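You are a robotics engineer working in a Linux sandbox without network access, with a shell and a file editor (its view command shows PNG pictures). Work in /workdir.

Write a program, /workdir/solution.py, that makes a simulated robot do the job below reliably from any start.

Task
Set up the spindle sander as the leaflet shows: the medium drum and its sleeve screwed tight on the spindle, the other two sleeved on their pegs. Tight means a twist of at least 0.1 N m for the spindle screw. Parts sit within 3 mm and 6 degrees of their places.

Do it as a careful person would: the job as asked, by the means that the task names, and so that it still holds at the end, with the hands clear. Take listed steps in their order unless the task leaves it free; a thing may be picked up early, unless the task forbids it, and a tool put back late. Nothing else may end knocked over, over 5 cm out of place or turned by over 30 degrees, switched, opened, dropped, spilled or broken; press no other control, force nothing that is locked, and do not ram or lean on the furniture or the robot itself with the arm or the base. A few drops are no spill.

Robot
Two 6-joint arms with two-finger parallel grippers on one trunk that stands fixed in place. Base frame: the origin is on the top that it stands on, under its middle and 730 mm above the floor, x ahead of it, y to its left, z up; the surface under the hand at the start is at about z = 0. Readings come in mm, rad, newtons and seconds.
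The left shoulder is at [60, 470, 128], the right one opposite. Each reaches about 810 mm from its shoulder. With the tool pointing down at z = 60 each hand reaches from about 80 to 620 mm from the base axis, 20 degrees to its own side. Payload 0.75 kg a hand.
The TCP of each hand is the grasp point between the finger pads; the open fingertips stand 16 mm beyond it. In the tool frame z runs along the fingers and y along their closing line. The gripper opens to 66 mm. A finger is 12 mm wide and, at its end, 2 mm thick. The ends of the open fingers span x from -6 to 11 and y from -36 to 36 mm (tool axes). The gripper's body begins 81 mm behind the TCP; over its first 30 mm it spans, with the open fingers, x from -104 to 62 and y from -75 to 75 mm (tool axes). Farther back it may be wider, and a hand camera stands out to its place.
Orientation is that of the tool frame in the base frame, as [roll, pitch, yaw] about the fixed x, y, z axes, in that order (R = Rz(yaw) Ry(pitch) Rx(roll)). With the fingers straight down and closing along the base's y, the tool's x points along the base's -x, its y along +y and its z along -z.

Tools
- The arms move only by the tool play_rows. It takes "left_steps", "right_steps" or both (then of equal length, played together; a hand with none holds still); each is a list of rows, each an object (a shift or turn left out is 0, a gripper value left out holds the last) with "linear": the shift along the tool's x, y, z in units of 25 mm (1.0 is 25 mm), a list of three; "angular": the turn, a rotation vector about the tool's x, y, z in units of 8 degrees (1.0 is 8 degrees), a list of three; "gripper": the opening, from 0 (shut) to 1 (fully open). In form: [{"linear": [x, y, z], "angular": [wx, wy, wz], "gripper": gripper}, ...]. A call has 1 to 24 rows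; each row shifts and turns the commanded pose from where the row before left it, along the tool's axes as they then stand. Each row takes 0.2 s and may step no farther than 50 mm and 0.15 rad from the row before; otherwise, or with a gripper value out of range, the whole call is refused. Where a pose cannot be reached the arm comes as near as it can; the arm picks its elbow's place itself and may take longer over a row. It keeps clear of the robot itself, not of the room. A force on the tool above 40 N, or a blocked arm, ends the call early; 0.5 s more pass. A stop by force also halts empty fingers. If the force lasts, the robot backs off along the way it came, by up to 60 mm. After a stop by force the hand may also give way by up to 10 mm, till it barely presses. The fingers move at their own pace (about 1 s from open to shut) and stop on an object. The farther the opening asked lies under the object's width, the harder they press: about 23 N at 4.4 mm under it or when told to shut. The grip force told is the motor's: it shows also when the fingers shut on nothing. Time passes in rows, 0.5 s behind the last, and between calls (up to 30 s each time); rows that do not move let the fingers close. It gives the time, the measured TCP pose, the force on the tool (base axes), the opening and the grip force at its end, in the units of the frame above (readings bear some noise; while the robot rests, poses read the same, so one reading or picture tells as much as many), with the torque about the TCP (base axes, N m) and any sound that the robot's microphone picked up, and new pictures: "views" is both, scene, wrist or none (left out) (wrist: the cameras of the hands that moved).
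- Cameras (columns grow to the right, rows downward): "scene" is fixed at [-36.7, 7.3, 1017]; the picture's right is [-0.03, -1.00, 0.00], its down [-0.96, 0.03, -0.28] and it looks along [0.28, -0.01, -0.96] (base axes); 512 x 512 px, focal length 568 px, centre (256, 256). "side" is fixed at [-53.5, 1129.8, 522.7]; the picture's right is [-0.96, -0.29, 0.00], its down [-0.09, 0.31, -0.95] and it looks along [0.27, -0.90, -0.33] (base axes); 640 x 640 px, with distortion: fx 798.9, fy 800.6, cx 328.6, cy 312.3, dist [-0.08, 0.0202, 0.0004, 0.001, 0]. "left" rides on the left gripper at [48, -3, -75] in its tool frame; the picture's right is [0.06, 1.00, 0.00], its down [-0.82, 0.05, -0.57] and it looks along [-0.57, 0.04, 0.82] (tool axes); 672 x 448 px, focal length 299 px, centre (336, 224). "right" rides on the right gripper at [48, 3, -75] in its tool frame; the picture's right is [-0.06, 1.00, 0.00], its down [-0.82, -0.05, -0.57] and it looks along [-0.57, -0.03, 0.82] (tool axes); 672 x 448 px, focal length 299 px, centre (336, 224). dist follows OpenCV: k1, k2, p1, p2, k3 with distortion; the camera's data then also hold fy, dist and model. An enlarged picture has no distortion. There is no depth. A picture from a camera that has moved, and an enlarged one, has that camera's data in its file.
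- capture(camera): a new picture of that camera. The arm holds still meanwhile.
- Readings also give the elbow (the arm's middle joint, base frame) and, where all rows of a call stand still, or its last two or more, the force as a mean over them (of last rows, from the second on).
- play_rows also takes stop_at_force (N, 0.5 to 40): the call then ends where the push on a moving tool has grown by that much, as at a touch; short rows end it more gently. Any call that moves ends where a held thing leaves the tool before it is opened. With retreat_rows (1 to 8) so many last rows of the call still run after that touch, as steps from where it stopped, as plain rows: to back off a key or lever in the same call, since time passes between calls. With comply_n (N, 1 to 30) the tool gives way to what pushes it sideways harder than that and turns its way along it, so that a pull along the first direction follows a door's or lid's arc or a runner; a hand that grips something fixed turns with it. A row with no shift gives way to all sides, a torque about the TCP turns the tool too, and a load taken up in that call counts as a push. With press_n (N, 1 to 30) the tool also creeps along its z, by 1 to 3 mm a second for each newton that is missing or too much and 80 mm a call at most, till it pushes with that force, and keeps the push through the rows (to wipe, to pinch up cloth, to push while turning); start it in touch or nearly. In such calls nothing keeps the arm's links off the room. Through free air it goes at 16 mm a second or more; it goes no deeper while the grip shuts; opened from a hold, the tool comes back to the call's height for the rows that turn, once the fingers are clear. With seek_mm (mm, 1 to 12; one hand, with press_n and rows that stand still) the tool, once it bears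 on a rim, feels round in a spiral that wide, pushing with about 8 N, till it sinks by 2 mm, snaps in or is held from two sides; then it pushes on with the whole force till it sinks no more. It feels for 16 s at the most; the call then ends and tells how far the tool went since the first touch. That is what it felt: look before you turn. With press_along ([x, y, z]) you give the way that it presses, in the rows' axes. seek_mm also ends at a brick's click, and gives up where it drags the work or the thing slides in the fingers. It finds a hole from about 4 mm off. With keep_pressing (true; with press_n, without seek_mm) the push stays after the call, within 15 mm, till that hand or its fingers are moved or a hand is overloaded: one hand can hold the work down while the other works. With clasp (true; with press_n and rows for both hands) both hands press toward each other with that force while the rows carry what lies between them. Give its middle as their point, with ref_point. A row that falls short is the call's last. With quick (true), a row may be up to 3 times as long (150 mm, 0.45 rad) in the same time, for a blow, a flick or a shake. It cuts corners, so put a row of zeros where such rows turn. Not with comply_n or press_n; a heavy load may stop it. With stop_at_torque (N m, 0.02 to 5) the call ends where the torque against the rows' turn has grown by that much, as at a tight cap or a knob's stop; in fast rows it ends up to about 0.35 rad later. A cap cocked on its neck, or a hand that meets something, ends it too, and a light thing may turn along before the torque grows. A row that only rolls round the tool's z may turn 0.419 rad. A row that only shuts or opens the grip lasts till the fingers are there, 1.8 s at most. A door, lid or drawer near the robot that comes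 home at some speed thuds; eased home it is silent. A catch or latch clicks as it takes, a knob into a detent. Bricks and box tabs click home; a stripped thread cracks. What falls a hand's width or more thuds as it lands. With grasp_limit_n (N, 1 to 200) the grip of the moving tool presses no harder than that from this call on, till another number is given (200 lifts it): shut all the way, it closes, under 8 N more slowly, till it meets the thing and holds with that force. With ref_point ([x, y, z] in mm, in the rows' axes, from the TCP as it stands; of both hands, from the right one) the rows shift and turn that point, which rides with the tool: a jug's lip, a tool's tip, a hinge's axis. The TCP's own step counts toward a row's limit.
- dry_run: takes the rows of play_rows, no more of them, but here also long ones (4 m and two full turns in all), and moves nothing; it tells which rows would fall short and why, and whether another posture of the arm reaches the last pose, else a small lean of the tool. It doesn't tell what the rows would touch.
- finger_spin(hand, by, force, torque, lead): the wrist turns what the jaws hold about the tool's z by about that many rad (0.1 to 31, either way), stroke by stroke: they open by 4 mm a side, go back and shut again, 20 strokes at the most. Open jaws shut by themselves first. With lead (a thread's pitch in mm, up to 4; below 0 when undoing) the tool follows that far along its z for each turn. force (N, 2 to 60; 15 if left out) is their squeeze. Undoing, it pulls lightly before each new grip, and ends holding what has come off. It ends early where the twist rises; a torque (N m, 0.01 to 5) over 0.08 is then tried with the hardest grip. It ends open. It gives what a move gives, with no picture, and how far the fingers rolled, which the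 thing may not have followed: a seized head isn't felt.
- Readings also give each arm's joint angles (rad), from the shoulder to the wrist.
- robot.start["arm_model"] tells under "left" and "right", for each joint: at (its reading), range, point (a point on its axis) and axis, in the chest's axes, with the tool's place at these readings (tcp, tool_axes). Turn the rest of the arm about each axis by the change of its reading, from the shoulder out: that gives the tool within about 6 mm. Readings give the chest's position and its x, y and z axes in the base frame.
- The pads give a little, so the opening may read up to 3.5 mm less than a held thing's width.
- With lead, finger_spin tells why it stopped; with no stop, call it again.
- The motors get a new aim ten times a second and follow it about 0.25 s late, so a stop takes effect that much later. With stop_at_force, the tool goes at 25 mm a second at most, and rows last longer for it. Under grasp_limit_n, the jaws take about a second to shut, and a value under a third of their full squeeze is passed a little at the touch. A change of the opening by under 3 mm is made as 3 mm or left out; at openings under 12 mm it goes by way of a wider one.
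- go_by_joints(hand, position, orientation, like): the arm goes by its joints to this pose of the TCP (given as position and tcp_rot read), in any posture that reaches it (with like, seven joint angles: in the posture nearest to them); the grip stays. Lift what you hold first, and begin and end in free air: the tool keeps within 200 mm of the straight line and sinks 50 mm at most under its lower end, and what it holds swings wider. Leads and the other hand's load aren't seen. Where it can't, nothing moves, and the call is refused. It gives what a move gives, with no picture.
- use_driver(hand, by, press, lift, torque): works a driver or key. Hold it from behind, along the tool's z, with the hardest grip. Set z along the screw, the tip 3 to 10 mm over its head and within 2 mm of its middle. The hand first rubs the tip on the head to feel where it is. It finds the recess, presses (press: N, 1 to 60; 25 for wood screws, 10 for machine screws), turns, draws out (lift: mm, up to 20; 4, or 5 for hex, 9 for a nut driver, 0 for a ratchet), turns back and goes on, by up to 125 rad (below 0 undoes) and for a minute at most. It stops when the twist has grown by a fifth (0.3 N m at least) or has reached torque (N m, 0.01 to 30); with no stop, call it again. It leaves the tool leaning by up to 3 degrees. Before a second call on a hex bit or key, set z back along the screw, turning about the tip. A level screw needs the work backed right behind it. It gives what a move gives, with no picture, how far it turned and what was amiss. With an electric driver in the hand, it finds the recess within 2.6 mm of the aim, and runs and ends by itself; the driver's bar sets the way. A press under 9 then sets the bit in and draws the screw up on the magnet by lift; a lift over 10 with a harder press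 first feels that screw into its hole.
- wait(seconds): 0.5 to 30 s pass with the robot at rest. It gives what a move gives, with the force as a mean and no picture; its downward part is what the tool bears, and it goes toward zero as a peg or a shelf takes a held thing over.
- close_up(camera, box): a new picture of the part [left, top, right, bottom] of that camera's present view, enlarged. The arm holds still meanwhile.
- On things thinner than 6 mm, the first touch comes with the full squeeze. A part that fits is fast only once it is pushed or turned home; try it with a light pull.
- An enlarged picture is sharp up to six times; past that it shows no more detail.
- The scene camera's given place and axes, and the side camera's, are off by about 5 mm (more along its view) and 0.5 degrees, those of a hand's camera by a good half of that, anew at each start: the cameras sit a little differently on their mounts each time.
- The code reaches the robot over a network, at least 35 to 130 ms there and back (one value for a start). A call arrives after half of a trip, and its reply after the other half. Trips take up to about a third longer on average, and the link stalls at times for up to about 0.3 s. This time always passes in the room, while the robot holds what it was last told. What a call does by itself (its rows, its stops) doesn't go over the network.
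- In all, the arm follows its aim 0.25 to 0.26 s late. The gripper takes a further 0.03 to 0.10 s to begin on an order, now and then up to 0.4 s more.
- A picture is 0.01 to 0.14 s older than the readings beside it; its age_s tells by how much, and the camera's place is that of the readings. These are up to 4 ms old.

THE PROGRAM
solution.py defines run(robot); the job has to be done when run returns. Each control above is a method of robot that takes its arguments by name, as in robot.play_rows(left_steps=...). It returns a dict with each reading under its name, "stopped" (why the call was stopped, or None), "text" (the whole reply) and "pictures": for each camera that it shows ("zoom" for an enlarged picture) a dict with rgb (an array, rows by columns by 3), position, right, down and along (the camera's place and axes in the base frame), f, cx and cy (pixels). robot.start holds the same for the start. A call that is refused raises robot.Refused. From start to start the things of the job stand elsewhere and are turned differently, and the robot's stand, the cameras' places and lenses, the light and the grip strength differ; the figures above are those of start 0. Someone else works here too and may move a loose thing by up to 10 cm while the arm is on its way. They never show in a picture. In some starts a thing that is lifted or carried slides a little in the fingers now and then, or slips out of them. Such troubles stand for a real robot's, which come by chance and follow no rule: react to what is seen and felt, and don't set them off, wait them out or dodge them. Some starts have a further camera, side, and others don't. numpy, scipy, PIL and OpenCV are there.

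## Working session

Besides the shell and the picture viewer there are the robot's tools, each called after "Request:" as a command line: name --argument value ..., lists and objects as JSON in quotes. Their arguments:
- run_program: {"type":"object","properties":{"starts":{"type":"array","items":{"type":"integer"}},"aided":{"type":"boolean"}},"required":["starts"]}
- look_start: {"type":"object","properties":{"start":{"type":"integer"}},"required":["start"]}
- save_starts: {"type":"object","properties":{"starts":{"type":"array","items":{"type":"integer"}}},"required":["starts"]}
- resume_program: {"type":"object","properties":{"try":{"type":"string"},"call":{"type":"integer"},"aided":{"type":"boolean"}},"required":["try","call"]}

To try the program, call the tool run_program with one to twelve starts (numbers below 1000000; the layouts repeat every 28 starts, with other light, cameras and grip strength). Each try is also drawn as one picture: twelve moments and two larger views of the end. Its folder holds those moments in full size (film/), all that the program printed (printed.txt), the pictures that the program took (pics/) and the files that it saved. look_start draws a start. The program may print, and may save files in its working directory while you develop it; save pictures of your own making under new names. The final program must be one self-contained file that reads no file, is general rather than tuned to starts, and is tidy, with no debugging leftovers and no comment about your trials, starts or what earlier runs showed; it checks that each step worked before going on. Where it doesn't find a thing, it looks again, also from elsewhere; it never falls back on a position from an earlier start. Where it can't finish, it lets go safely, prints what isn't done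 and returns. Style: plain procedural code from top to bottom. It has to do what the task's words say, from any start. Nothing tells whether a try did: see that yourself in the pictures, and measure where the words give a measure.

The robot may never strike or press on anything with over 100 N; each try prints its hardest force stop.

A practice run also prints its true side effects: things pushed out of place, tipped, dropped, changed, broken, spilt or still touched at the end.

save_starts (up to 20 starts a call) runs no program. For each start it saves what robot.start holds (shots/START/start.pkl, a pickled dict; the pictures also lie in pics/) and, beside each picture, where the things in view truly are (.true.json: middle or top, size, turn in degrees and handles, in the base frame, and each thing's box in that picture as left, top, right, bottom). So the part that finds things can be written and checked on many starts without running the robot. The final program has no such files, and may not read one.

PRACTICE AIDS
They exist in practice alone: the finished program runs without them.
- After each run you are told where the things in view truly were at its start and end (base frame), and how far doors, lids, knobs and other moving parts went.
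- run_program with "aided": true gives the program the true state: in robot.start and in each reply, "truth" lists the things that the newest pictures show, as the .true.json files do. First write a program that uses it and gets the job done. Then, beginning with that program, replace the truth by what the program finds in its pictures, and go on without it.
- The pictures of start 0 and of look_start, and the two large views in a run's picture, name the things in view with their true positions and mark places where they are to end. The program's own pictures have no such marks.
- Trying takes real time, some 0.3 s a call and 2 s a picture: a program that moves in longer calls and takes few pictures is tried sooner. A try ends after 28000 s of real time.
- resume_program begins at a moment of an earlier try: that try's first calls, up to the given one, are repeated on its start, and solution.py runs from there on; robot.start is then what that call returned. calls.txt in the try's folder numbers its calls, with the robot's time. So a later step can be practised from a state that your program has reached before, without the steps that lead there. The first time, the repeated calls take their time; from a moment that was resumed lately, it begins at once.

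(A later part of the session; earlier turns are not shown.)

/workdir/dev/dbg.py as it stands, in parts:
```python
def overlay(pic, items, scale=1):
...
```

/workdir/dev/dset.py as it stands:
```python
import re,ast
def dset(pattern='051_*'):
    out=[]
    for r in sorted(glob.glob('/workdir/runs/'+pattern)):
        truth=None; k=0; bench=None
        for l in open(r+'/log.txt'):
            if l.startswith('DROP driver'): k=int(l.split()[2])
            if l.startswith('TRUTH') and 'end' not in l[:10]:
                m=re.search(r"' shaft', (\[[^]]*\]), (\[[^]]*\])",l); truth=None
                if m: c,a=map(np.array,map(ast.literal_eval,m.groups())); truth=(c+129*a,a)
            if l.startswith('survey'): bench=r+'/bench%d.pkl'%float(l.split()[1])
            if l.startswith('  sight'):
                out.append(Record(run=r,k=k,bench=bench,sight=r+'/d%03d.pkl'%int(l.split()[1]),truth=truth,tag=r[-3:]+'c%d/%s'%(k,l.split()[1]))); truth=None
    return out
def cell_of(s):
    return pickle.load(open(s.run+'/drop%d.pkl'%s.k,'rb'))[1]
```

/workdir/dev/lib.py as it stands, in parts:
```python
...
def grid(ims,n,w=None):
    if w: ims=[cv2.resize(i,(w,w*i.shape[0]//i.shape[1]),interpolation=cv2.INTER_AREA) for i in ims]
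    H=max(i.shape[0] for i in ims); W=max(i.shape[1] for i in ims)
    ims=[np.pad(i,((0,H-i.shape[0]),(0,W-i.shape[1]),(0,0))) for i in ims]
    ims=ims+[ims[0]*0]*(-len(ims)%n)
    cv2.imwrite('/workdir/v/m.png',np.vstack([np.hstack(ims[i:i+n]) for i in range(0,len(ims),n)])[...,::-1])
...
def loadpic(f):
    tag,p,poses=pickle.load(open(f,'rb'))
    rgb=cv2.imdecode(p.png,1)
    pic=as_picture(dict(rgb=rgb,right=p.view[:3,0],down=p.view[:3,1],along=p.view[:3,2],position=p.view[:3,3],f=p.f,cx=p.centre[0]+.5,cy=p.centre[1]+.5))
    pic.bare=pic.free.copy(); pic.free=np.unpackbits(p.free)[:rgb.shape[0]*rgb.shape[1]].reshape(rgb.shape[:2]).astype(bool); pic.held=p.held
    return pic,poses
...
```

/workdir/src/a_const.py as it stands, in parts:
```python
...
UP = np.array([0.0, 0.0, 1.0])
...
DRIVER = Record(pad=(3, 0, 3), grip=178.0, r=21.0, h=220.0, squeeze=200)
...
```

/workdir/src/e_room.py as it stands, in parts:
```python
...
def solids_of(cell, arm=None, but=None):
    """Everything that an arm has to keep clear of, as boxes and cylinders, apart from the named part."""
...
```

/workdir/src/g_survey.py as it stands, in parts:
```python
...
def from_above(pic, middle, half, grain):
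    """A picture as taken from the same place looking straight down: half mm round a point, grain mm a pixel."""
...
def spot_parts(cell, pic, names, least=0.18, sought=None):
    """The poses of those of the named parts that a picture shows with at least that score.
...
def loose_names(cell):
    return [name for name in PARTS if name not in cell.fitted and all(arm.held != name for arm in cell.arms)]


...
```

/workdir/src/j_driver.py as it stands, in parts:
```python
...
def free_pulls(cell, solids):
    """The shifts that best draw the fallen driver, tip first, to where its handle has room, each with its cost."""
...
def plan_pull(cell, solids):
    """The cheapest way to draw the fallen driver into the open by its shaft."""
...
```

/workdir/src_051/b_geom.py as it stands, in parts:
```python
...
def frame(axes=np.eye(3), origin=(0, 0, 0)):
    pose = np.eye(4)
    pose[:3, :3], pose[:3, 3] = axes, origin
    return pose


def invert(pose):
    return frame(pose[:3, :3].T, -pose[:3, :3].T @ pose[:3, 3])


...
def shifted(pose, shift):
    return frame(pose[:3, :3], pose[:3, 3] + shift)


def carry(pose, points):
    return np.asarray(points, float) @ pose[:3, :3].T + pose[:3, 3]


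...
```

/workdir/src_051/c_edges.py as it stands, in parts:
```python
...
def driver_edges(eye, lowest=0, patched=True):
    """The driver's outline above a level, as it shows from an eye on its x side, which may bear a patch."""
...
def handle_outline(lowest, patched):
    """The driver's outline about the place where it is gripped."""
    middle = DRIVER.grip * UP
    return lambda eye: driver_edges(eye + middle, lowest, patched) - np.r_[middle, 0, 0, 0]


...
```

Request:
run_program --starts '[180,196,199,201,203,181,190,194]' --aided true

```text
start 180: the program ran to its end; ended at 295 s after 120 calls; force stops 0; side effects: none; picture: runs/052_start180/film.png
truly, at the start (base frame, mm): spindle sander middle [326.0, -31.0, 82.0], turned -90.0 degrees; bottom washer middle [402.0, 161.0, 23.0], turned -90.0 degrees; medium rubber drum middle [266.0, 170.0, 47.0], turned -112.0 degrees; medium sanding sleeve middle [476.0, 39.0, 47.0], turned 59.0 degrees; small rubber drum middle [397.0, -267.0, 47.0], turned -148.0 degrees; small sanding sleeve middle [307.0, -241.0, 47.0], turned 144.0 degrees; large rubber drum middle [253.0, -308.0, 47.0], turned -95.0 degrees; large sanding sleeve middle [483.0, -188.0, 47.0], turned -97.0 degrees; throat ring middle [398.0, 246.0, 26.0], turned -90.0 degrees; clamp disc middle [326.0, -333.0, 17.0], turned -66.0 degrees; spindle screw middle [340.0, 288.0, 16.0], turned -168.0 degrees; spindle sander board middle [366.0, -29.0, 12.0], turned -90.0 degrees; electric cross screwdriver middle [463.0, -369.0, 171.0], turned -90.0 degrees; way bar (green end pushed in: it drives in; red: o middle [458.0, -369.0, 120.0], slid to 5.0 (shut -5.0, open 5.0); electric cross screwdriver shaft middle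 [463.0, -370.0, 67.0], turned to -0.0 degrees (shut 0.0, open 360.0); tool block middle [464.0, -370.0, 47.0], turned -90.0 degrees
truly, at the end (base frame, mm): spindle sander middle [326.0, -31.0, 82.0], turned -90.0 degrees; bottom washer middle [402.0, 161.0, 23.0], turned -90.0 degrees; medium rubber drum middle [266.0, 170.0, 47.0], turned -112.0 degrees; medium sanding sleeve middle [476.0, 39.0, 47.0], turned 59.0 degrees; small rubber drum middle [397.0, -267.0, 47.0], turned -148.0 degrees; small sanding sleeve middle [307.0, -241.0, 47.0], turned 144.0 degrees; large rubber drum middle [253.0, -308.0, 47.0], turned -95.0 degrees; large sanding sleeve middle [262.0, -387.0, 40.0], turned 28.0 degrees; throat ring middle [398.0, 246.0, 26.0], turned -90.0 degrees; clamp disc middle [326.0, -333.0, 17.0], turned -66.0 degrees; spindle screw middle [340.0, 288.0, 16.0], turned -168.0 degrees; tool block middle [461.0, -370.0, 47.0], turned -90.0 degrees; electric cross screwdriver middle [545.0, -173.0, 26.0], turned 0.0 degrees; way bar (green end pushed in: it drives in; red: o middle [546.0, -122.0, 31.0], slid to -5.0 (shut -5.0, open 5.0); electric cross screwdriver shaft middle [544.0, -69.0, 26.0], turned to -27.9 degrees (shut 0.0, open 360.0); spindle sander board middle [366.0, -29.0, 12.0], turned -90.0 degrees
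truly, parts that move: way bar (green end pushed in: it drives in; red: o slides from -5 (shut) to 5 (open) mm: 5 at the start, -5 to 5 on the way, -5 at the end; electric cross screwdriver shaft turns from 0 (shut) to 360 (open) degrees: -0 at the start, -28.1 to -0 on the way, -27.9 at the end
cycle 1 FAILED 292

start 196: the program ran to its end; ended at 520 s after 225 calls; force stops 0; side effects: none; picture: runs/052_start196/film.png
truly, at the start (base frame, mm): spindle sander middle [281.0, -39.0, 82.0], turned -89.0 degrees; bottom washer middle [354.0, 155.0, 23.0], turned -89.0 degrees; medium rubber drum middle [425.0, -26.0, 47.0], turned 12.0 degrees; medium sanding sleeve middle [310.0, 324.0, 47.0], turned -42.0 degrees; small rubber drum middle [164.0, -151.0, 47.0], turned 176.0 degrees; small sanding sleeve middle [293.0, -229.0, 47.0], turned 69.0 degrees; large rubber drum middle [180.0, -250.0, 47.0], turned 97.0 degrees; large sanding sleeve middle [416.0, -250.0, 47.0], turned -121.0 degrees; throat ring middle [348.0, 239.0, 26.0], turned -89.0 degrees; clamp disc middle [266.0, -321.0, 17.0], turned 31.0 degrees; spindle screw middle [266.0, 268.0, 16.0], turned 11.0 degrees; electric cross screwdriver middle [424.0, -374.0, 171.0], turned -89.0 degrees; way bar (green end pushed in: it drives in; red: o middle [419.0, -374.0, 120.0], slid to 5.0 (shut -5.0, open 5.0); spindle sander board middle [321.0, -36.0, 12.0], turned -89.0 degrees; electric cross screwdriver shaft middle [425.0, -375.0, 67.0], turned to -0.0 degrees (shut 0.0, open 360.0); tool block middle [425.0, -375.0, 47.0], turned -89.0 degrees
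truly, at the end (base frame, mm): spindle sander middle [281.0, -39.0, 82.0], turned -89.0 degrees; bottom washer middle [201.0, 182.0, 15.0], turned -64.0 degrees; medium rubber drum middle [437.0, 267.0, 47.0], turned 34.0 degrees; medium sanding sleeve middle [310.0, 324.0, 47.0], turned -42.0 degrees; small rubber drum middle [164.0, -151.0, 47.0], turned 176.0 degrees; small sanding sleeve middle [293.0, -229.0, 47.0], turned 69.0 degrees; large rubber drum middle [180.0, -250.0, 47.0], turned 97.0 degrees; large sanding sleeve middle [416.0, -250.0, 47.0], turned -121.0 degrees; throat ring middle [348.0, 239.0, 26.0], turned -89.0 degrees; clamp disc middle [266.0, -321.0, 17.0], turned 31.0 degrees; spindle screw middle [266.0, 268.0, 16.0], turned 11.0 degrees; electric cross screwdriver middle [332.0, 15.0, 103.0], turned 12.0 degrees; way bar (green end pushed in: it drives in; red: o middle [341.0, -35.0, 103.0], slid to 5.0 (shut -5.0, open 5.0); electric cross screwdriver shaft middle [361.0, -85.0, 103.0], turned to -1.3 degrees (shut 0.0, open 360.0); spindle sander board middle [321.0, -36.0, 12.0], turned -89.0 degrees; tool block middle [421.0, -375.0, 47.0], turned -89.0 degrees
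truly, parts that move: way bar (green end pushed in: it drives in; red: o slides from -5 (shut) to 5 (open) mm: 5 at the start, 5 to 5 on the way, 5 at the end; electric cross screwdriver shaft turns from 0 (shut) to 360 (open) degrees: -0 at the start, -1.3 to -0 on the way, -1.3 at the end
cycle 1 FAILED 517

start 199: the program ran to its end; ended at 782 s after 340 calls; force stops 0; side effects: sd tools power is still touched; picture: runs/052_start199/film.png
truly, at the start (base frame, mm): spindle sander middle [227.0, 38.0, 82.0], turned -105.0 degrees; bottom washer middle [393.0, 162.0, 23.0], turned -92.0 degrees; medium rubber drum middle [484.0, 331.0, 47.0], turned -163.0 degrees; medium sanding sleeve middle [463.0, -9.0, 47.0], turned -157.0 degrees; small rubber drum middle [370.0, -353.0, 47.0], turned -63.0 degrees; small sanding sleeve middle [337.0, -158.0, 47.0], turned 133.0 degrees; large rubber drum middle [442.0, -134.0, 47.0], turned 59.0 degrees; large sanding sleeve middle [470.0, -237.0, 47.0], turned -157.0 degrees; throat ring middle [391.0, 247.0, 26.0], turned -92.0 degrees; clamp disc middle [231.0, -207.0, 17.0], turned -158.0 degrees; spindle screw middle [472.0, -77.0, 16.0], turned 20.0 degrees; spindle sander board middle [351.0, -26.0, 12.0], turned -92.0 degrees; electric cross screwdriver middle [436.0, -369.0, 171.0], turned -92.0 degrees; way bar (green end pushed in: it drives in; red: o middle [431.0, -369.0, 120.0], slid to 5.0 (shut -5.0, open 5.0); electric cross screwdriver shaft middle [437.0, -370.0, 67.0], turned to -0.0 degrees (shut 0.0, open 360.0); tool block middle [437.0, -370.0, 47.0], turned -92.0 degrees
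truly, at the end (base frame, mm): spindle sander middle [227.0, 38.0, 82.0], turned -105.0 degrees; bottom washer middle [393.0, 162.0, 23.0], turned -92.0 degrees; medium rubber drum middle [484.0, 331.0, 47.0], turned -163.0 degrees; medium sanding sleeve middle [515.0, 211.0, 34.0], turned -3.0 degrees; small rubber drum middle [370.0, -353.0, 47.0], turned -63.0 degrees; small sanding sleeve middle [337.0, -158.0, 47.0], turned 133.0 degrees; large rubber drum middle [438.0, -140.0, 47.0], turned 56.0 degrees; large sanding sleeve middle [474.0, -235.0, 47.0], turned -149.0 degrees; throat ring middle [391.0, 247.0, 26.0], turned -92.0 degrees; clamp disc middle [231.0, -207.0, 17.0], turned -158.0 degrees; spindle screw middle [475.0, -82.0, 16.0], turned 13.0 degrees; electric cross screwdriver middle [436.0, -370.0, 265.0], turned 178.0 degrees; way bar (green end pushed in: it drives in; red: o middle [436.0, -375.0, 214.0], slid to -5.0 (shut -5.0, open 5.0); electric cross screwdriver shaft middle [435.0, -371.0, 161.0], turned to -2.1 degrees (shut 0.0, open 360.0); tool block middle [432.0, -370.0, 47.0], turned -92.0 degrees; spindle sander board middle [351.0, -26.0, 12.0], turned -92.0 degrees
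truly, parts that move: way bar (green end pushed in: it drives in; red: o slides from -5 (shut) to 5 (open) mm: 5 at the start, -5 to 5 on the way, -5 at the end; electric cross screwdriver shaft turns from 0 (shut) to 360 (open) degrees: -0 at the start, -2.2 to 0.2 on the way, -2.1 at the end
cycle 1 recovered 280
cycle 2 recovered 385
cycle 3 recovered 591
cycle 4 recovered 753
in block False

start 201: the program ran to its end; ended at 543 s after 230 calls; force stops 0; side effects: none; picture: runs/052_start201/film.png
truly, at the start (base frame, mm): spindle sander middle [296.0, -50.0, 82.0], turned -90.0 degrees; bottom washer middle [370.0, 143.0, 23.0], turned -90.0 degrees; medium rubber drum middle [448.0, 207.0, 47.0], turned 113.0 degrees; medium sanding sleeve middle [433.0, 43.0, 47.0], turned 38.0 degrees; small rubber drum middle [131.0, -75.0, 13.0], turned -89.0 degrees; small sanding sleeve middle [206.0, -228.0, 47.0], turned -10.0 degrees; large rubber drum middle [470.0, -140.0, 47.0], turned -156.0 degrees; large sanding sleeve middle [331.0, -300.0, 47.0], turned 9.0 degrees; throat ring middle [364.0, 228.0, 26.0], turned -90.0 degrees; clamp disc middle [469.0, -257.0, 17.0], turned 78.0 degrees; spindle screw middle [234.0, 138.0, 16.0], turned -113.0 degrees; spindle sander board middle [336.0, -47.0, 12.0], turned -90.0 degrees; electric cross screwdriver middle [437.0, -386.0, 171.0], turned -90.0 degrees; spindle sander leaflet middle [625.0, -168.0, 133.0], turned -87.0 degrees; way bar (green end pushed in: it drives in; red: o middle [433.0, -386.0, 120.0], slid to 5.0 (shut -5.0, open 5.0); electric cross screwdriver shaft middle [438.0, -386.0, 67.0], turned to -0.0 degrees (shut 0.0, open 360.0)
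truly, at the end (base frame, mm): spindle sander middle [296.0, -50.0, 82.0], turned -90.0 degrees; bottom washer middle [370.0, 143.0, 23.0], turned -90.0 degrees; medium rubber drum middle [448.0, 207.0, 47.0], turned 113.0 degrees; medium sanding sleeve middle [433.0, 43.0, 47.0], turned 38.0 degrees; small rubber drum middle [131.0, -75.0, 13.0], turned -89.0 degrees; small sanding sleeve middle [206.0, -228.0, 47.0], turned -10.0 degrees; large rubber drum middle [313.0, -408.0, 47.0], turned 79.0 degrees; large sanding sleeve middle [331.0, -300.0, 47.0], turned 9.0 degrees; throat ring middle [364.0, 228.0, 26.0], turned -90.0 degrees; clamp disc middle [469.0, -257.0, 17.0], turned 78.0 degrees; spindle screw middle [234.0, 138.0, 16.0], turned -113.0 degrees; way bar (green end pushed in: it drives in; red: o middle [528.0, -176.0, 21.0], slid to 5.0 (shut -5.0, open 5.0); electric cross screwdriver shaft middle [537.0, -229.0, 21.0], turned to 0.2 degrees (shut 0.0, open 360.0); electric cross screwdriver middle [529.0, -125.0, 21.0], turned -105.0 degrees; tool block middle [433.0, -386.0, 47.0], turned -90.0 degrees; spindle sander leaflet middle [651.0, -164.0, 133.0], turned -91.0 degrees
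truly, parts that move: way bar (green end pushed in: it drives in; red: o slides from -5 (shut) to 5 (open) mm: 5 at the start, 5 to 5 on the way, 5 at the end; electric cross screwdriver shaft turns from 0 (shut) to 360 (open) degrees: -0 at the start, -0 to 0.2 on the way, 0.2 at the end
cycle 1 recovered 384
cycle 2 FAILED 538

start 203: the program ran to its end; ended at 1086 s after 430 calls; force stops 0; side effects: none; picture: runs/052_start203/film.png
truly, at the start (base frame, mm): spindle sander middle [291.0, 53.0, 82.0], turned -90.0 degrees; bottom washer middle [366.0, 245.0, 23.0], turned -90.0 degrees; medium rubber drum middle [479.0, 388.0, 47.0], turned -174.0 degrees; medium sanding sleeve middle [453.0, 98.0, 47.0], turned 73.0 degrees; small rubber drum middle [180.0, 86.0, 47.0], turned 88.0 degrees; small sanding sleeve middle [354.0, -286.0, 47.0], turned -91.0 degrees; large rubber drum middle [447.0, -21.0, 47.0], turned -172.0 degrees; large sanding sleeve middle [279.0, -182.0, 47.0], turned -34.0 degrees; throat ring middle [361.0, 330.0, 26.0], turned -90.0 degrees; clamp disc middle [459.0, -92.0, 17.0], turned 140.0 degrees; spindle screw middle [429.0, 150.0, 16.0], turned 49.0 degrees; electric cross screwdriver middle [430.0, -284.0, 171.0], turned -90.0 degrees; way bar (green end pushed in: it drives in; red: o middle [426.0, -284.0, 120.0], slid to 5.0 (shut -5.0, open 5.0); electric cross screwdriver shaft middle [431.0, -285.0, 67.0], turned to -0.0 degrees (shut 0.0, open 360.0); tool block middle [431.0, -285.0, 47.0], turned -90.0 degrees; spindle sander board middle [331.0, 55.0, 12.0], turned -90.0 degrees
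truly, at the end (base frame, mm): spindle sander middle [291.0, 53.0, 82.0], turned -90.0 degrees; bottom washer middle [366.0, 245.0, 23.0], turned -90.0 degrees; medium rubber drum middle [479.0, 388.0, 47.0], turned -174.0 degrees; medium sanding sleeve middle [460.0, 183.0, 34.0], turned -5.0 degrees; small rubber drum middle [180.0, 86.0, 47.0], turned 88.0 degrees; small sanding sleeve middle [354.0, -286.0, 47.0], turned -91.0 degrees; large rubber drum middle [209.0, -245.0, 47.0], turned -15.0 degrees; large sanding sleeve middle [279.0, -182.0, 47.0], turned -34.0 degrees; throat ring middle [361.0, 330.0, 26.0], turned -90.0 degrees; clamp disc middle [460.0, -93.0, 17.0], turned 141.0 degrees; spindle screw middle [429.0, 150.0, 16.0], turned 49.0 degrees; electric cross screwdriver middle [203.0, 315.0, 33.0], turned -2.0 degrees; way bar (green end pushed in: it drives in; red: o middle [153.0, 320.0, 33.0], slid to -5.0 (shut -5.0, open 5.0); electric cross screwdriver shaft middle [100.0, 315.0, 33.0], turned to 0.2 degrees (shut 0.0, open 360.0); spindle sander board middle [331.0, 55.0, 12.0], turned -90.0 degrees; tool block middle [426.0, -287.0, 47.0], turned -89.0 degrees
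truly, parts that move: way bar (green end pushed in: it drives in; red: o slides from -5 (shut) to 5 (open) mm: 5 at the start, -5 to 5 on the way, -5 at the end; electric cross screwdriver shaft turns from 0 (shut) to 360 (open) degrees: -0 at the start, -0 to 0.2 on the way, 0.2 at the end
cycle 1 recovered 388
cycle 2 recovered 480
cycle 3 FAILED 1086

start 181: the program ran to its end; ended at 967 s after 426 calls; force stops 0; side effects: none; picture: runs/052_start181/film.png
truly, at the start (base frame, mm): spindle sander middle [216.0, -83.0, 80.0], turned 95.0 degrees; bottom washer middle [409.0, 149.0, 23.0], turned -94.0 degrees; medium rubber drum middle [530.0, 281.0, 47.0], turned -88.0 degrees; medium sanding sleeve middle [467.0, 77.0, 47.0], turned -137.0 degrees; small rubber drum middle [503.0, -1.0, 47.0], turned -168.0 degrees; small sanding sleeve middle [218.0, -285.0, 47.0], turned 50.0 degrees; large rubber drum middle [439.0, -139.0, 47.0], turned 11.0 degrees; large sanding sleeve middle [317.0, -341.0, 47.0], turned -2.0 degrees; throat ring middle [409.0, 234.0, 26.0], turned -94.0 degrees; clamp disc middle [360.0, -268.0, 17.0], turned -138.0 degrees; spindle screw middle [406.0, -53.0, 16.0], turned -135.0 degrees; spindle sander board middle [362.0, -39.0, 12.0], turned -94.0 degrees; electric cross screwdriver middle [439.0, -384.0, 171.0], turned -94.0 degrees; way bar (green end pushed in: it drives in; red: o middle [434.0, -384.0, 120.0], slid to 5.0 (shut -5.0, open 5.0); electric cross screwdriver shaft middle [440.0, -384.0, 67.0], turned to -0.0 degrees (shut 0.0, open 360.0); tool block middle [440.0, -384.0, 47.0], turned -94.0 degrees
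truly, at the end (base frame, mm): spindle sander middle [216.0, -83.0, 80.0], turned 95.0 degrees; bottom washer middle [409.0, 149.0, 23.0], turned -94.0 degrees; medium rubber drum middle [530.0, 281.0, 47.0], turned -88.0 degrees; medium sanding sleeve middle [467.0, 77.0, 47.0], turned -137.0 degrees; small rubber drum middle [503.0, -1.0, 47.0], turned -168.0 degrees; small sanding sleeve middle [218.0, -285.0, 47.0], turned 50.0 degrees; large rubber drum middle [439.0, -140.0, 47.0], turned 13.0 degrees; large sanding sleeve middle [317.0, -341.0, 47.0], turned -2.0 degrees; throat ring middle [409.0, 234.0, 26.0], turned -94.0 degrees; clamp disc middle [360.0, -268.0, 17.0], turned -138.0 degrees; spindle screw middle [406.0, -53.0, 16.0], turned -135.0 degrees; electric cross screwdriver shaft middle [440.0, -384.0, 253.0], turned to 0.5 degrees (shut 0.0, open 360.0); way bar (green end pushed in: it drives in; red: o middle [438.0, -388.0, 200.0], slid to 5.0 (shut -5.0, open 5.0); electric cross screwdriver middle [440.0, -384.0, 149.0], turned 164.0 degrees; tool block middle [435.0, -384.0, 47.0], turned -94.0 degrees; spindle sander board middle [362.0, -39.0, 12.0], turned -94.0 degrees
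truly, parts that move: way bar (green end pushed in: it drives in; red: o slides from -5 (shut) to 5 (open) mm: 5 at the start, -5 to 5 on the way, 5 at the end; electric cross screwdriver shaft turns from 0 (shut) to 360 (open) degrees: -0 at the start, -0 to 0.6 on the way, 0.5 at the end
cycle 1 recovered 410
cycle 2 recovered 497
cycle 3 recovered 746
cycle 4 recovered 903
in block True

start 190: the program ran to its end; ended at 185 s after 78 calls; force stops 0; side effects: none; picture: runs/052_start190/film.png
truly, at the start (base frame, mm): spindle sander middle [286.0, -36.0, 82.0], turned -89.0 degrees; bottom washer middle [356.0, 158.0, 23.0], turned -89.0 degrees; medium rubber drum middle [523.0, 319.0, 19.0], turned 91.0 degrees; medium sanding sleeve middle [263.0, 245.0, 47.0], turned -163.0 degrees; small rubber drum middle [123.0, -126.0, 13.0], turned -89.0 degrees; small sanding sleeve middle [338.0, -241.0, 47.0], turned -53.0 degrees; large rubber drum middle [248.0, -322.0, 47.0], turned -119.0 degrees; large sanding sleeve middle [412.0, -254.0, 47.0], turned 94.0 degrees; throat ring middle [349.0, 243.0, 26.0], turned -89.0 degrees; clamp disc middle [175.0, -264.0, 17.0], turned -142.0 degrees; spindle screw middle [233.0, 191.0, 16.0], turned -87.0 degrees; spindle sander board middle [326.0, -33.0, 12.0], turned -89.0 degrees; spindle sander leaflet middle [614.0, -102.0, 133.0], turned -90.0 degrees; electric cross screwdriver middle [433.0, -370.0, 171.0], turned -89.0 degrees; way bar (green end pushed in: it drives in; red: o middle [429.0, -370.0, 120.0], slid to 5.0 (shut -5.0, open 5.0); electric cross screwdriver shaft middle [434.0, -370.0, 67.0], turned to -0.0 degrees (shut 0.0, open 360.0)
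truly, at the end (base frame, mm): spindle sander middle [286.0, -36.0, 82.0], turned -89.0 degrees; bottom washer middle [356.0, 158.0, 23.0], turned -89.0 degrees; medium rubber drum middle [523.0, 319.0, 19.0], turned 91.0 degrees; medium sanding sleeve middle [263.0, 245.0, 47.0], turned -163.0 degrees; small rubber drum middle [123.0, -126.0, 13.0], turned -89.0 degrees; small sanding sleeve middle [338.0, -241.0, 47.0], turned -53.0 degrees; large rubber drum middle [248.0, -322.0, 47.0], turned -119.0 degrees; large sanding sleeve middle [412.0, -254.0, 47.0], turned 94.0 degrees; throat ring middle [349.0, 243.0, 26.0], turned -89.0 degrees; clamp disc middle [175.0, -264.0, 17.0], turned -142.0 degrees; spindle screw middle [233.0, 191.0, 16.0], turned -87.0 degrees; electric cross screwdriver shaft middle [443.0, -145.0, 33.0], turned to -0.0 degrees (shut 0.0, open 360.0); way bar (green end pushed in: it drives in; red: o middle [442.0, -91.0, 38.0], slid to 5.0 (shut -5.0, open 5.0); electric cross screwdriver middle [441.0, -41.0, 33.0], turned 1.0 degrees; spindle sander board middle [326.0, -33.0, 12.0], turned -89.0 degrees; spindle sander leaflet middle [614.0, -102.0, 133.0], turned -90.0 degrees
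truly, parts that move: way bar (green end pushed in: it drives in; red: o slides from -5 (shut) to 5 (open) mm: 5 at the start, 5 to 5 on the way, 5 at the end; electric cross screwdriver shaft turns from 0 (shut) to 360 (open) degrees: -0 at the start, -0 to -0 on the way, -0 at the end
cycle 1 FAILED 180

start 194: the program ran to its end; ended at 597 s after 276 calls; force stops 0; side effects: none; picture: runs/052_start194/film.png
truly, at the start (base frame, mm): spindle sander middle [212.0, -246.0, 82.0], turned 108.0 degrees; bottom washer middle [372.0, 177.0, 23.0], turned -88.0 degrees; medium rubber drum middle [450.0, 342.0, 47.0], turned -43.0 degrees; medium sanding sleeve middle [311.0, 128.0, 47.0], turned -92.0 degrees; small rubber drum middle [375.0, 31.0, 47.0], turned -171.0 degrees; small sanding sleeve middle [454.0, 3.0, 47.0], turned -171.0 degrees; large rubber drum middle [380.0, -163.0, 47.0], turned -120.0 degrees; large sanding sleeve middle [463.0, -230.0, 47.0], turned -88.0 degrees; throat ring middle [364.0, 262.0, 26.0], turned -88.0 degrees; clamp disc middle [433.0, -54.0, 17.0], turned -5.0 degrees; spindle screw middle [294.0, 230.0, 16.0], turned 144.0 degrees; electric cross screwdriver middle [457.0, -350.0, 171.0], turned -88.0 degrees; way bar (green end pushed in: it drives in; red: o middle [453.0, -350.0, 120.0], slid to 5.0 (shut -5.0, open 5.0); spindle sander board middle [345.0, -14.0, 12.0], turned -88.0 degrees; electric cross screwdriver shaft middle [458.0, -350.0, 67.0], turned to -0.0 degrees (shut 0.0, open 360.0); tool block middle [458.0, -350.0, 47.0], turned -88.0 degrees
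truly, at the end (base frame, mm): spindle sander middle [212.0, -246.0, 82.0], turned 108.0 degrees; bottom washer middle [372.0, 177.0, 23.0], turned -88.0 degrees; medium rubber drum middle [450.0, 342.0, 47.0], turned -43.0 degrees; medium sanding sleeve middle [311.0, 128.0, 47.0], turned -92.0 degrees; small rubber drum middle [375.0, 31.0, 47.0], turned -171.0 degrees; small sanding sleeve middle [454.0, 3.0, 47.0], turned -171.0 degrees; large rubber drum middle [380.0, -163.0, 47.0], turned -120.0 degrees; large sanding sleeve middle [463.0, -230.0, 47.0], turned -88.0 degrees; throat ring middle [364.0, 262.0, 26.0], turned -88.0 degrees; clamp disc middle [433.0, -54.0, 17.0], turned -5.0 degrees; spindle screw middle [294.0, 230.0, 16.0], turned 144.0 degrees; electric cross screwdriver middle [441.0, -356.0, 171.0], turned 91.0 degrees; way bar (green end pushed in: it drives in; red: o middle [435.0, -357.0, 121.0], slid to -5.0 (shut -5.0, open 5.0); electric cross screwdriver shaft middle [439.0, -358.0, 67.0], turned to -0.1 degrees (shut 0.0, open 360.0); tool block middle [439.0, -358.0, 47.0], turned -91.0 degrees
truly, parts that move: way bar (green end pushed in: it drives in; red: o slides from -5 (shut) to 5 (open) mm: 5 at the start, -5 to 5 on the way, -5 at the end; electric cross screwdriver shaft turns from 0 (shut) to 360 (open) degrees: -0 at the start, -0.1 to -0 on the way, -0.1 at the end
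cycle 1 recovered 193
cycle 2 recovered 289
cycle 3 recovered 379
cycle 4 recovered 562
in block True
```

```bash
cd /workdir && for r in 180 196 201 203 190 181; do echo == $r; grep -E "^(DROP|RESULT|=====|plan driver|  sight|  shaft|  width|STOP|put down|plan [a-c,e-z])" runs/052_start$r/log.txt | tail -$([ $r = 203 -o $r = 181 ] && echo 28 || echo 14) | cut -c1-130; done
```

```text
== 180
===== driver 0 [ 478.85 -365.95  196.  ] [0. 0. 1.] 105.9
  width -0.3
DROP driver 1 0.63 144.7
===== driver 0 [ 563.26 -192.75   22.  ] [-0.02 -0.99  0.14] 156.3
  sight 15 0.83 [ 561.7  -194.75   27.93] [ 0.02 -1.   -0.03] [ 0.44 -0.02  0.9 ]
plan driver inf left 66.0 None [  0.22   0.   138.76] [-0.74  0.    0.67] 1.0 189.8
plan large sleeve 19.8 right -90 189.8 [   0.5    -0.87    0.    261.52 -355.22   39.85]
  width -1.9 4.9
put down large sleeve [ 261.52 -355.22   39.85] [ 0.5  -0.87  0.  ] 1.2830291632270816
===== driver 1 [ 562.78 -193.06   22.9 ] [ 0.   -1.    0.09] 262.9
  sight 20 0.77 [ 573.98 -186.11   15.91] [ 0.06 -1.   -0.06] [ 0.49 -0.02  0.87]
plan driver inf left 66.0 None [  0.22   0.   138.76] [-0.74  0.    0.67] 1.0 291.6
RESULT 1 False 291.6
== 196
===== driver 2 [328.89  35.72 104.22] [-0.38  0.92  0.03] 329.7
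  sight 29 0.77 [338.43  43.1   16.92] [-0.48  0.33  0.81] [ 0.32 -0.8   0.52]
plan driver inf left 66.0 None [  0.22   0.   138.76] [-0.74  0.    0.67] 1.0 356.5
plan washer 8.1 left 0 356.5 [  0.     0.     1.   198.8  180.63  12.  ]
  width -1.2 21.1
put down washer [198.8  180.63  12.  ] [0. 0. 1.] 0.6690088933291074
===== driver 3 [328.84  36.05 103.96] [-0.41  0.9   0.12] 417.4
  sight 34 0.76 [341.44  30.24  51.58] [-0.54  0.39  0.75] [0.83 0.1  0.55]
plan driver 35.2 left 54 None [ 19.06   0.   141.76] [-0.88  0.   -0.47] 1.0 444.5
  width -42.0
===== driver 4 [325.1   36.86 104.83] [-0.29  0.96  0.03] 487.6
  sight 43 0.78 [327.13  49.31  76.12] [-0.44  0.46  0.77] [ 0.82 -0.15  0.56]
plan driver inf left 66.0 None [  0.22   0.   138.76] [-0.74  0.    0.67] 1.0 516.8
RESULT 1 False 516.8
== 201
plan driver 5.7 right 66.0 None [  3.64   0.   160.81] [-0.97  0.   -0.24] 1.0 347.2
  width -0.5
RESULT 1 True 383.7
DROP driver 2 0.5 407.0
===== driver 0 [531.27 -93.32  21.03] [-0.15  0.98  0.13] 418.6
  sight 35 0.62 [526.83 -94.16  23.06] [-0.09  1.   -0.03] [0.01 0.04 1.  ]
plan driver inf left 66.0 None [  0.22   0.   138.76] [-0.74  0.    0.67] 1.0 445.6
plan large drum 7.3 right 0 445.6 [   0.      0.      1.    322.51 -403.4    12.  ]
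  width -1.6 14.0
put down large drum [ 322.51 -403.4    12.  ] [0. 0. 1.] 0.5993940501330927
===== driver 1 [531.01 -93.4   21.37] [-0.15  0.98  0.13] 509.4
  sight 40 0.73 [526.97 -94.95  22.09] [-0.08  1.   -0.04] [-0.1   0.03  0.99]
plan driver inf left 66.0 None [  0.22   0.   138.76] [-0.74  0.    0.67] 1.0 538.0
RESULT 2 False 538.0
== 203
  width -0.3
put down driver [ 39.83 316.12  33.  ] [1. 0. 0.] 4.118189948431235
===== driver 2 [222.05 317.48  32.09] [ 1.   -0.02  0.05] 695.2
  sight 60 0.94 [220.43 315.84  35.79] [1.   0.   0.02] [-0.02  0.03  1.  ]
plan driver 14.4 left 66.0 None [  3.64   0.   160.81] [-0.97  0.   -0.24] 1.0 725.9
  width -0.3
put down driver [ 39.83 316.12  33.  ] [1. 0. 0.] 4.113136791050542
===== driver 3 [222.83 318.15  31.64] [ 1.   -0.03  0.06] 775.8
  sight 65 0.96 [221.34 316.28  35.84] [1.   0.01 0.02] [-0.02  0.03  1.  ]
plan driver 14.3 left 66.0 None [  3.64   0.   160.81] [-0.97  0.   -0.24] 1.0 806.2
  width -0.3
put down driver [ 39.83 316.12  33.  ] [1. 0. 0.] 4.129918362487354
===== driver 4 [221.58 318.51  31.93] [ 1.   -0.02  0.04] 856.1
  sight 70 0.96 [219.69 317.05  35.71] [1.   0.01 0.02] [-0.02  0.03  1.  ]
plan driver 14.4 left 66.0 None [  3.64   0.   160.81] [-0.97  0.   -0.24] 1.0 885.5
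  width -0.3
put down driver [ 39.83 316.12  33.  ] [1. 0. 0.] 4.121686112893499
===== driver 5 [222.03 317.68  31.96] [ 1.   -0.02  0.05] 936.7
  sight 75 0.95 [220.15 316.08  35.71] [1.   0.01 0.02] [-0.02  0.03  1.  ]
plan driver 14.4 left 66.0 None [  3.64   0.   160.81] [-0.97  0.   -0.24] 1.0 966.8
  width -0.3
put down driver [ 39.83 316.12  33.  ] [1. 0. 0.] 4.120744925901349
===== driver 6 [220.58 317.97  31.78] [ 1.   -0.03  0.06] 1016.3
  sight 80 0.94 [218.61 316.56  35.85] [1.   0.01 0.02] [-0.02  0.03  1.  ]
plan driver 14.4 left 66.0 None [  3.64   0.   160.81] [-0.97  0.   -0.24] 1.0 1046.5
  width -0.3
put down driver [ 39.83 316.12  33.  ] [1. 0. 0.] 4.1243537472452925
RESULT 3 False 1086.0
== 190
===== driver 0 [ 438.31 -371.91  196.  ] [0. 0. 1.] 106.9
  width -0.4
DROP driver 1 0.48 138.1
===== driver 0 [443.09 -18.63  33.67] [ 0.06  0.98 -0.19] 150.0
  sight 15 0.64 [447.81 -14.18  23.56] [-0.05  1.    0.07] [ 0.44 -0.04  0.9 ]
plan driver inf left 66.0 None [  0.22   0.   138.76] [-0.74  0.    0.67] 1.0 179.8
RESULT 1 False 179.8
== 181
plan driver 5.3 right 66.0 None [  4.06   0.   161.76] [-0.88  0.   -0.47] 1.0 468.8
  width -0.2
RESULT 2 True 497.0
DROP driver 3 0.61 514.9
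===== driver 0 [345.52 -91.56  32.44] [ 0.11 -0.98  0.17] 525.0
  sight 60 0.82 [343.27 -89.49  35.23] [ 0.14 -0.99  0.06] [-0.01  0.06  1.  ]
plan driver 23.8 left 30 [-7.1  49.49 15.  ] [ 3.  0. 73.] [-1.  0.  0.] -1.0 555.1
  shaft 2.4
===== driver 1 [334.64 -42.06  33.52] [ 0.12 -0.98  0.14] 607.1
  sight 64 0.75 [333.05 -41.94  35.32] [ 0.12 -0.97  0.2 ] [-0.02  0.19  0.98]
plan driver 9.4 right 66.0 None [  3.   0. 150.] [-1.  0. -0.] 1.0 637.9
  width -0.2
put down driver [ 605.58 -329.52   33.  ] [-0.87  0.5   0.  ] 4.363235847353825
===== driver 2 [ 451.28 -238.76   33.56] [-0.85  0.53 -0.04] 694.8
  sight 73 0.85 [ 450.21 -237.67   39.83] [-0.84  0.53  0.08] [ 0.05 -0.07  1.  ]
plan driver 4.8 right 66.0 None [  3.64   0.   160.81] [-0.97  0.   -0.24] 1.0 721.4
  width -0.5
RESULT 3 True 746.4
DROP driver 4 0.41 764.6
===== driver 0 [ 560.86 -278.91   21.15] [-0.98  0.06  0.18] 774.6
  sight 79 0.61 [ 538.96 -275.55   15.  ] [-0.6  -0.08 -0.79] [-0.76  0.37  0.54]
plan driver 14.9 right 66.0 None [  4.06   0.   164.24] [-0.88  0.    0.47] -1.0 802.3
  width 5.5
===== driver 1 [ 541.63 -276.27   20.78] [-0.97  0.17 -0.17] 846.5
  sight 88 0.63 [ 539.13 -275.59   27.02] [-0.98  0.18  0.01] [ 0.01 -0.    1.  ]
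plan driver 5.0 right 66.0 None [  3.64   0.   160.81] [-0.97  0.   -0.24] 1.0 875.5
  width -0.2
RESULT 4 True 903.3
```

```bash
cd /workdir && cat dev/xh.py; python3 - <<'EOF'
exec(open('/workdir/dev/lib.py').read())
pic,_=loadpic(sorted(glob.glob('/workdir/runs/052_start190/bench*.pkl'))[0])
n=from_above(pic,np.array([600,-102,100.]),(150,230),0.4)
cv2.imwrite('/workdir/v/m.png',np.clip(n.image,0,255).astype(np.uint8)[...,::-1])
EOF
grep -n "^dump" runs/050_start19[3-6]/log.txt | grep screw
```

```text
import pickle
class Counter:
    def __init__(s, r): s.r = r; s.n = 0; s.start = r.start; s.Refused = r.Refused
    def __getattr__(s, k):
        def f(**kw):
            s.n += 1; return getattr(s.r, k)(**kw)
        return f
def dump(cell, name):
    global new_arm
    pickle.dump((cell.robot.n, Record(**{**vars(cell), 'robot': None, 'arms': [Record(**{**vars(a), 'robot': None}) for a in cell.arms]})), open(name.replace(' ', '_') + '.pkl', 'wb'))
    log('dump', name, 'call', cell.robot.n)
def load(robot, f):
    robot.n, cell = pickle.load(open(f, 'rb')); cell.robot = robot
    for a in cell.arms: a.robot = robot
    return cell
def dev_start(cell, steps):
    robot = Counter(cell.robot); DBG.t = robot.start['t']; DBG.reply = robot.start
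    cell.robot = robot
    for a in cell.arms: a.robot = robot
    if RESUME:
        cell = load(robot, RESUME); last = RESUME.split('/')[-1][:-4].replace('_', ' ')
        steps = steps[steps.index(last) + 1:] if last in steps else steps
    return cell, steps
if RESUME:
    def new_cell(robot): return Record(robot=robot, arms=[])
runs/050_start193/log.txt:472:dump screw call 496
runs/050_start194/log.txt:365:dump screw call 394
runs/050_start195/log.txt:265:dump screw call 279
runs/050_start196/log.txt:257:dump screw call 278
```

View /workdir/v/m.png

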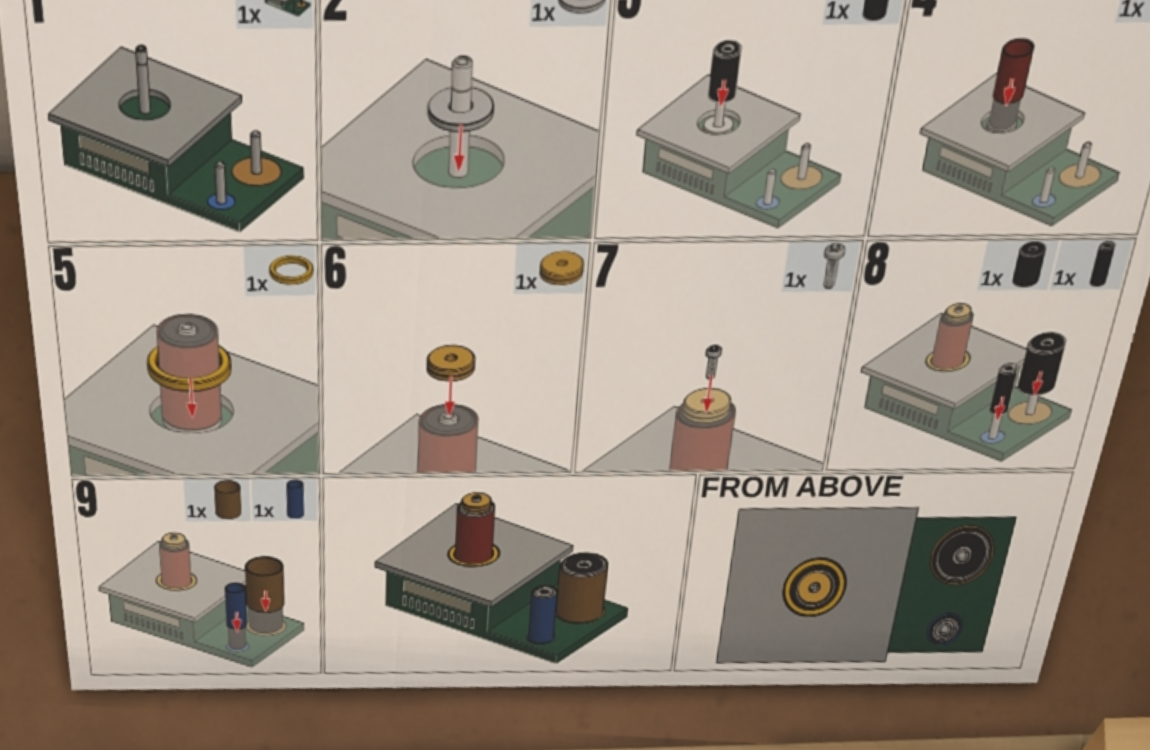

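```bash
cd /workdir; cat > /tmp/s8.py <<'EOF'
exec(open('/workdir/dev/lib.py').read()); exec(open('/workdir/dev/dset.py').read())
log=lambda *a:None
D=dset('052_*'); ims=[]
for s in D:
    if s.tag not in ('180c1/15','196c1/15','196c1/29','196c1/34','201c2/35','190c1/15','181c4/79','181c4/88'): continue
    pic,poses=loadpic(s.sight); cell=cell_of(s); cell.driver=pic.view@poses[0]@frame(origin=-DRIVER.grip*UP)
    bp,_=loadpic(s.bench); bp.view=shifted(bp.view,cell.scene_shift); cell.parts.update(spot_parts(cell,bp,loose_names(cell)))
    solids=solids_of(Record(**{**vars(cell),'driver':None}))
    b=plan_pull(cell,solids)
    print(s.tag, round(b.cost,1), [round(float(c),1) for c,_ in free_pulls(cell,solids)], cell.leaflet is None)
    near=from_above(bp,carry(cell.driver,100*UP),(160,240),1.2); near.rgb=np.clip(near.image,0,255).astype(np.uint8)
    it=[(invert(near.view)@cell.driver,lambda e:driver_edges(e,0,False),False)]
    if cell.leaflet is not None: it.append((invert(near.view)@cell.leaflet,leaflet_edges,False))
    im=overlay(near,it); cv2.putText(im,s.tag,(5,20),0,0.7,(255,255,0),2); ims+=[im,overlay(pic,[(poses[0],handle_outline(0,False),False)])]
grid(ims,4,420)
EOF
python3 /tmp/s8.py
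```

```text
180c1/15 inf [15.9, 17.6, 18.1, 18.5, 19.0] False
181c4/79 27.3 [6.6, 6.9, 7.4, 7.4, 7.8, 9.2, 10.0, 10.6] False
181c4/88 35.6 [12.4, 15.8, 16.0, 16.9, 18.8] False
190c1/15 inf [0.5, 1.6, 3.8, 4.7, 7.7, 7.8, 8.3, 10.9] False
196c1/15 inf [6.1, 9.3, 10.3, 11.6, 11.6, 11.7, 14.7, 15.1] False
196c1/29 inf [8.5, 8.8, 9.2, 10.9, 11.1, 11.5, 11.9, 12.6] False
196c1/34 inf [9.7, 10.0, 10.0, 10.0, 10.7, 12.3, 12.6, 12.7] False
201c2/35 inf [18.6, 18.6, 19.2, 19.8] False
```

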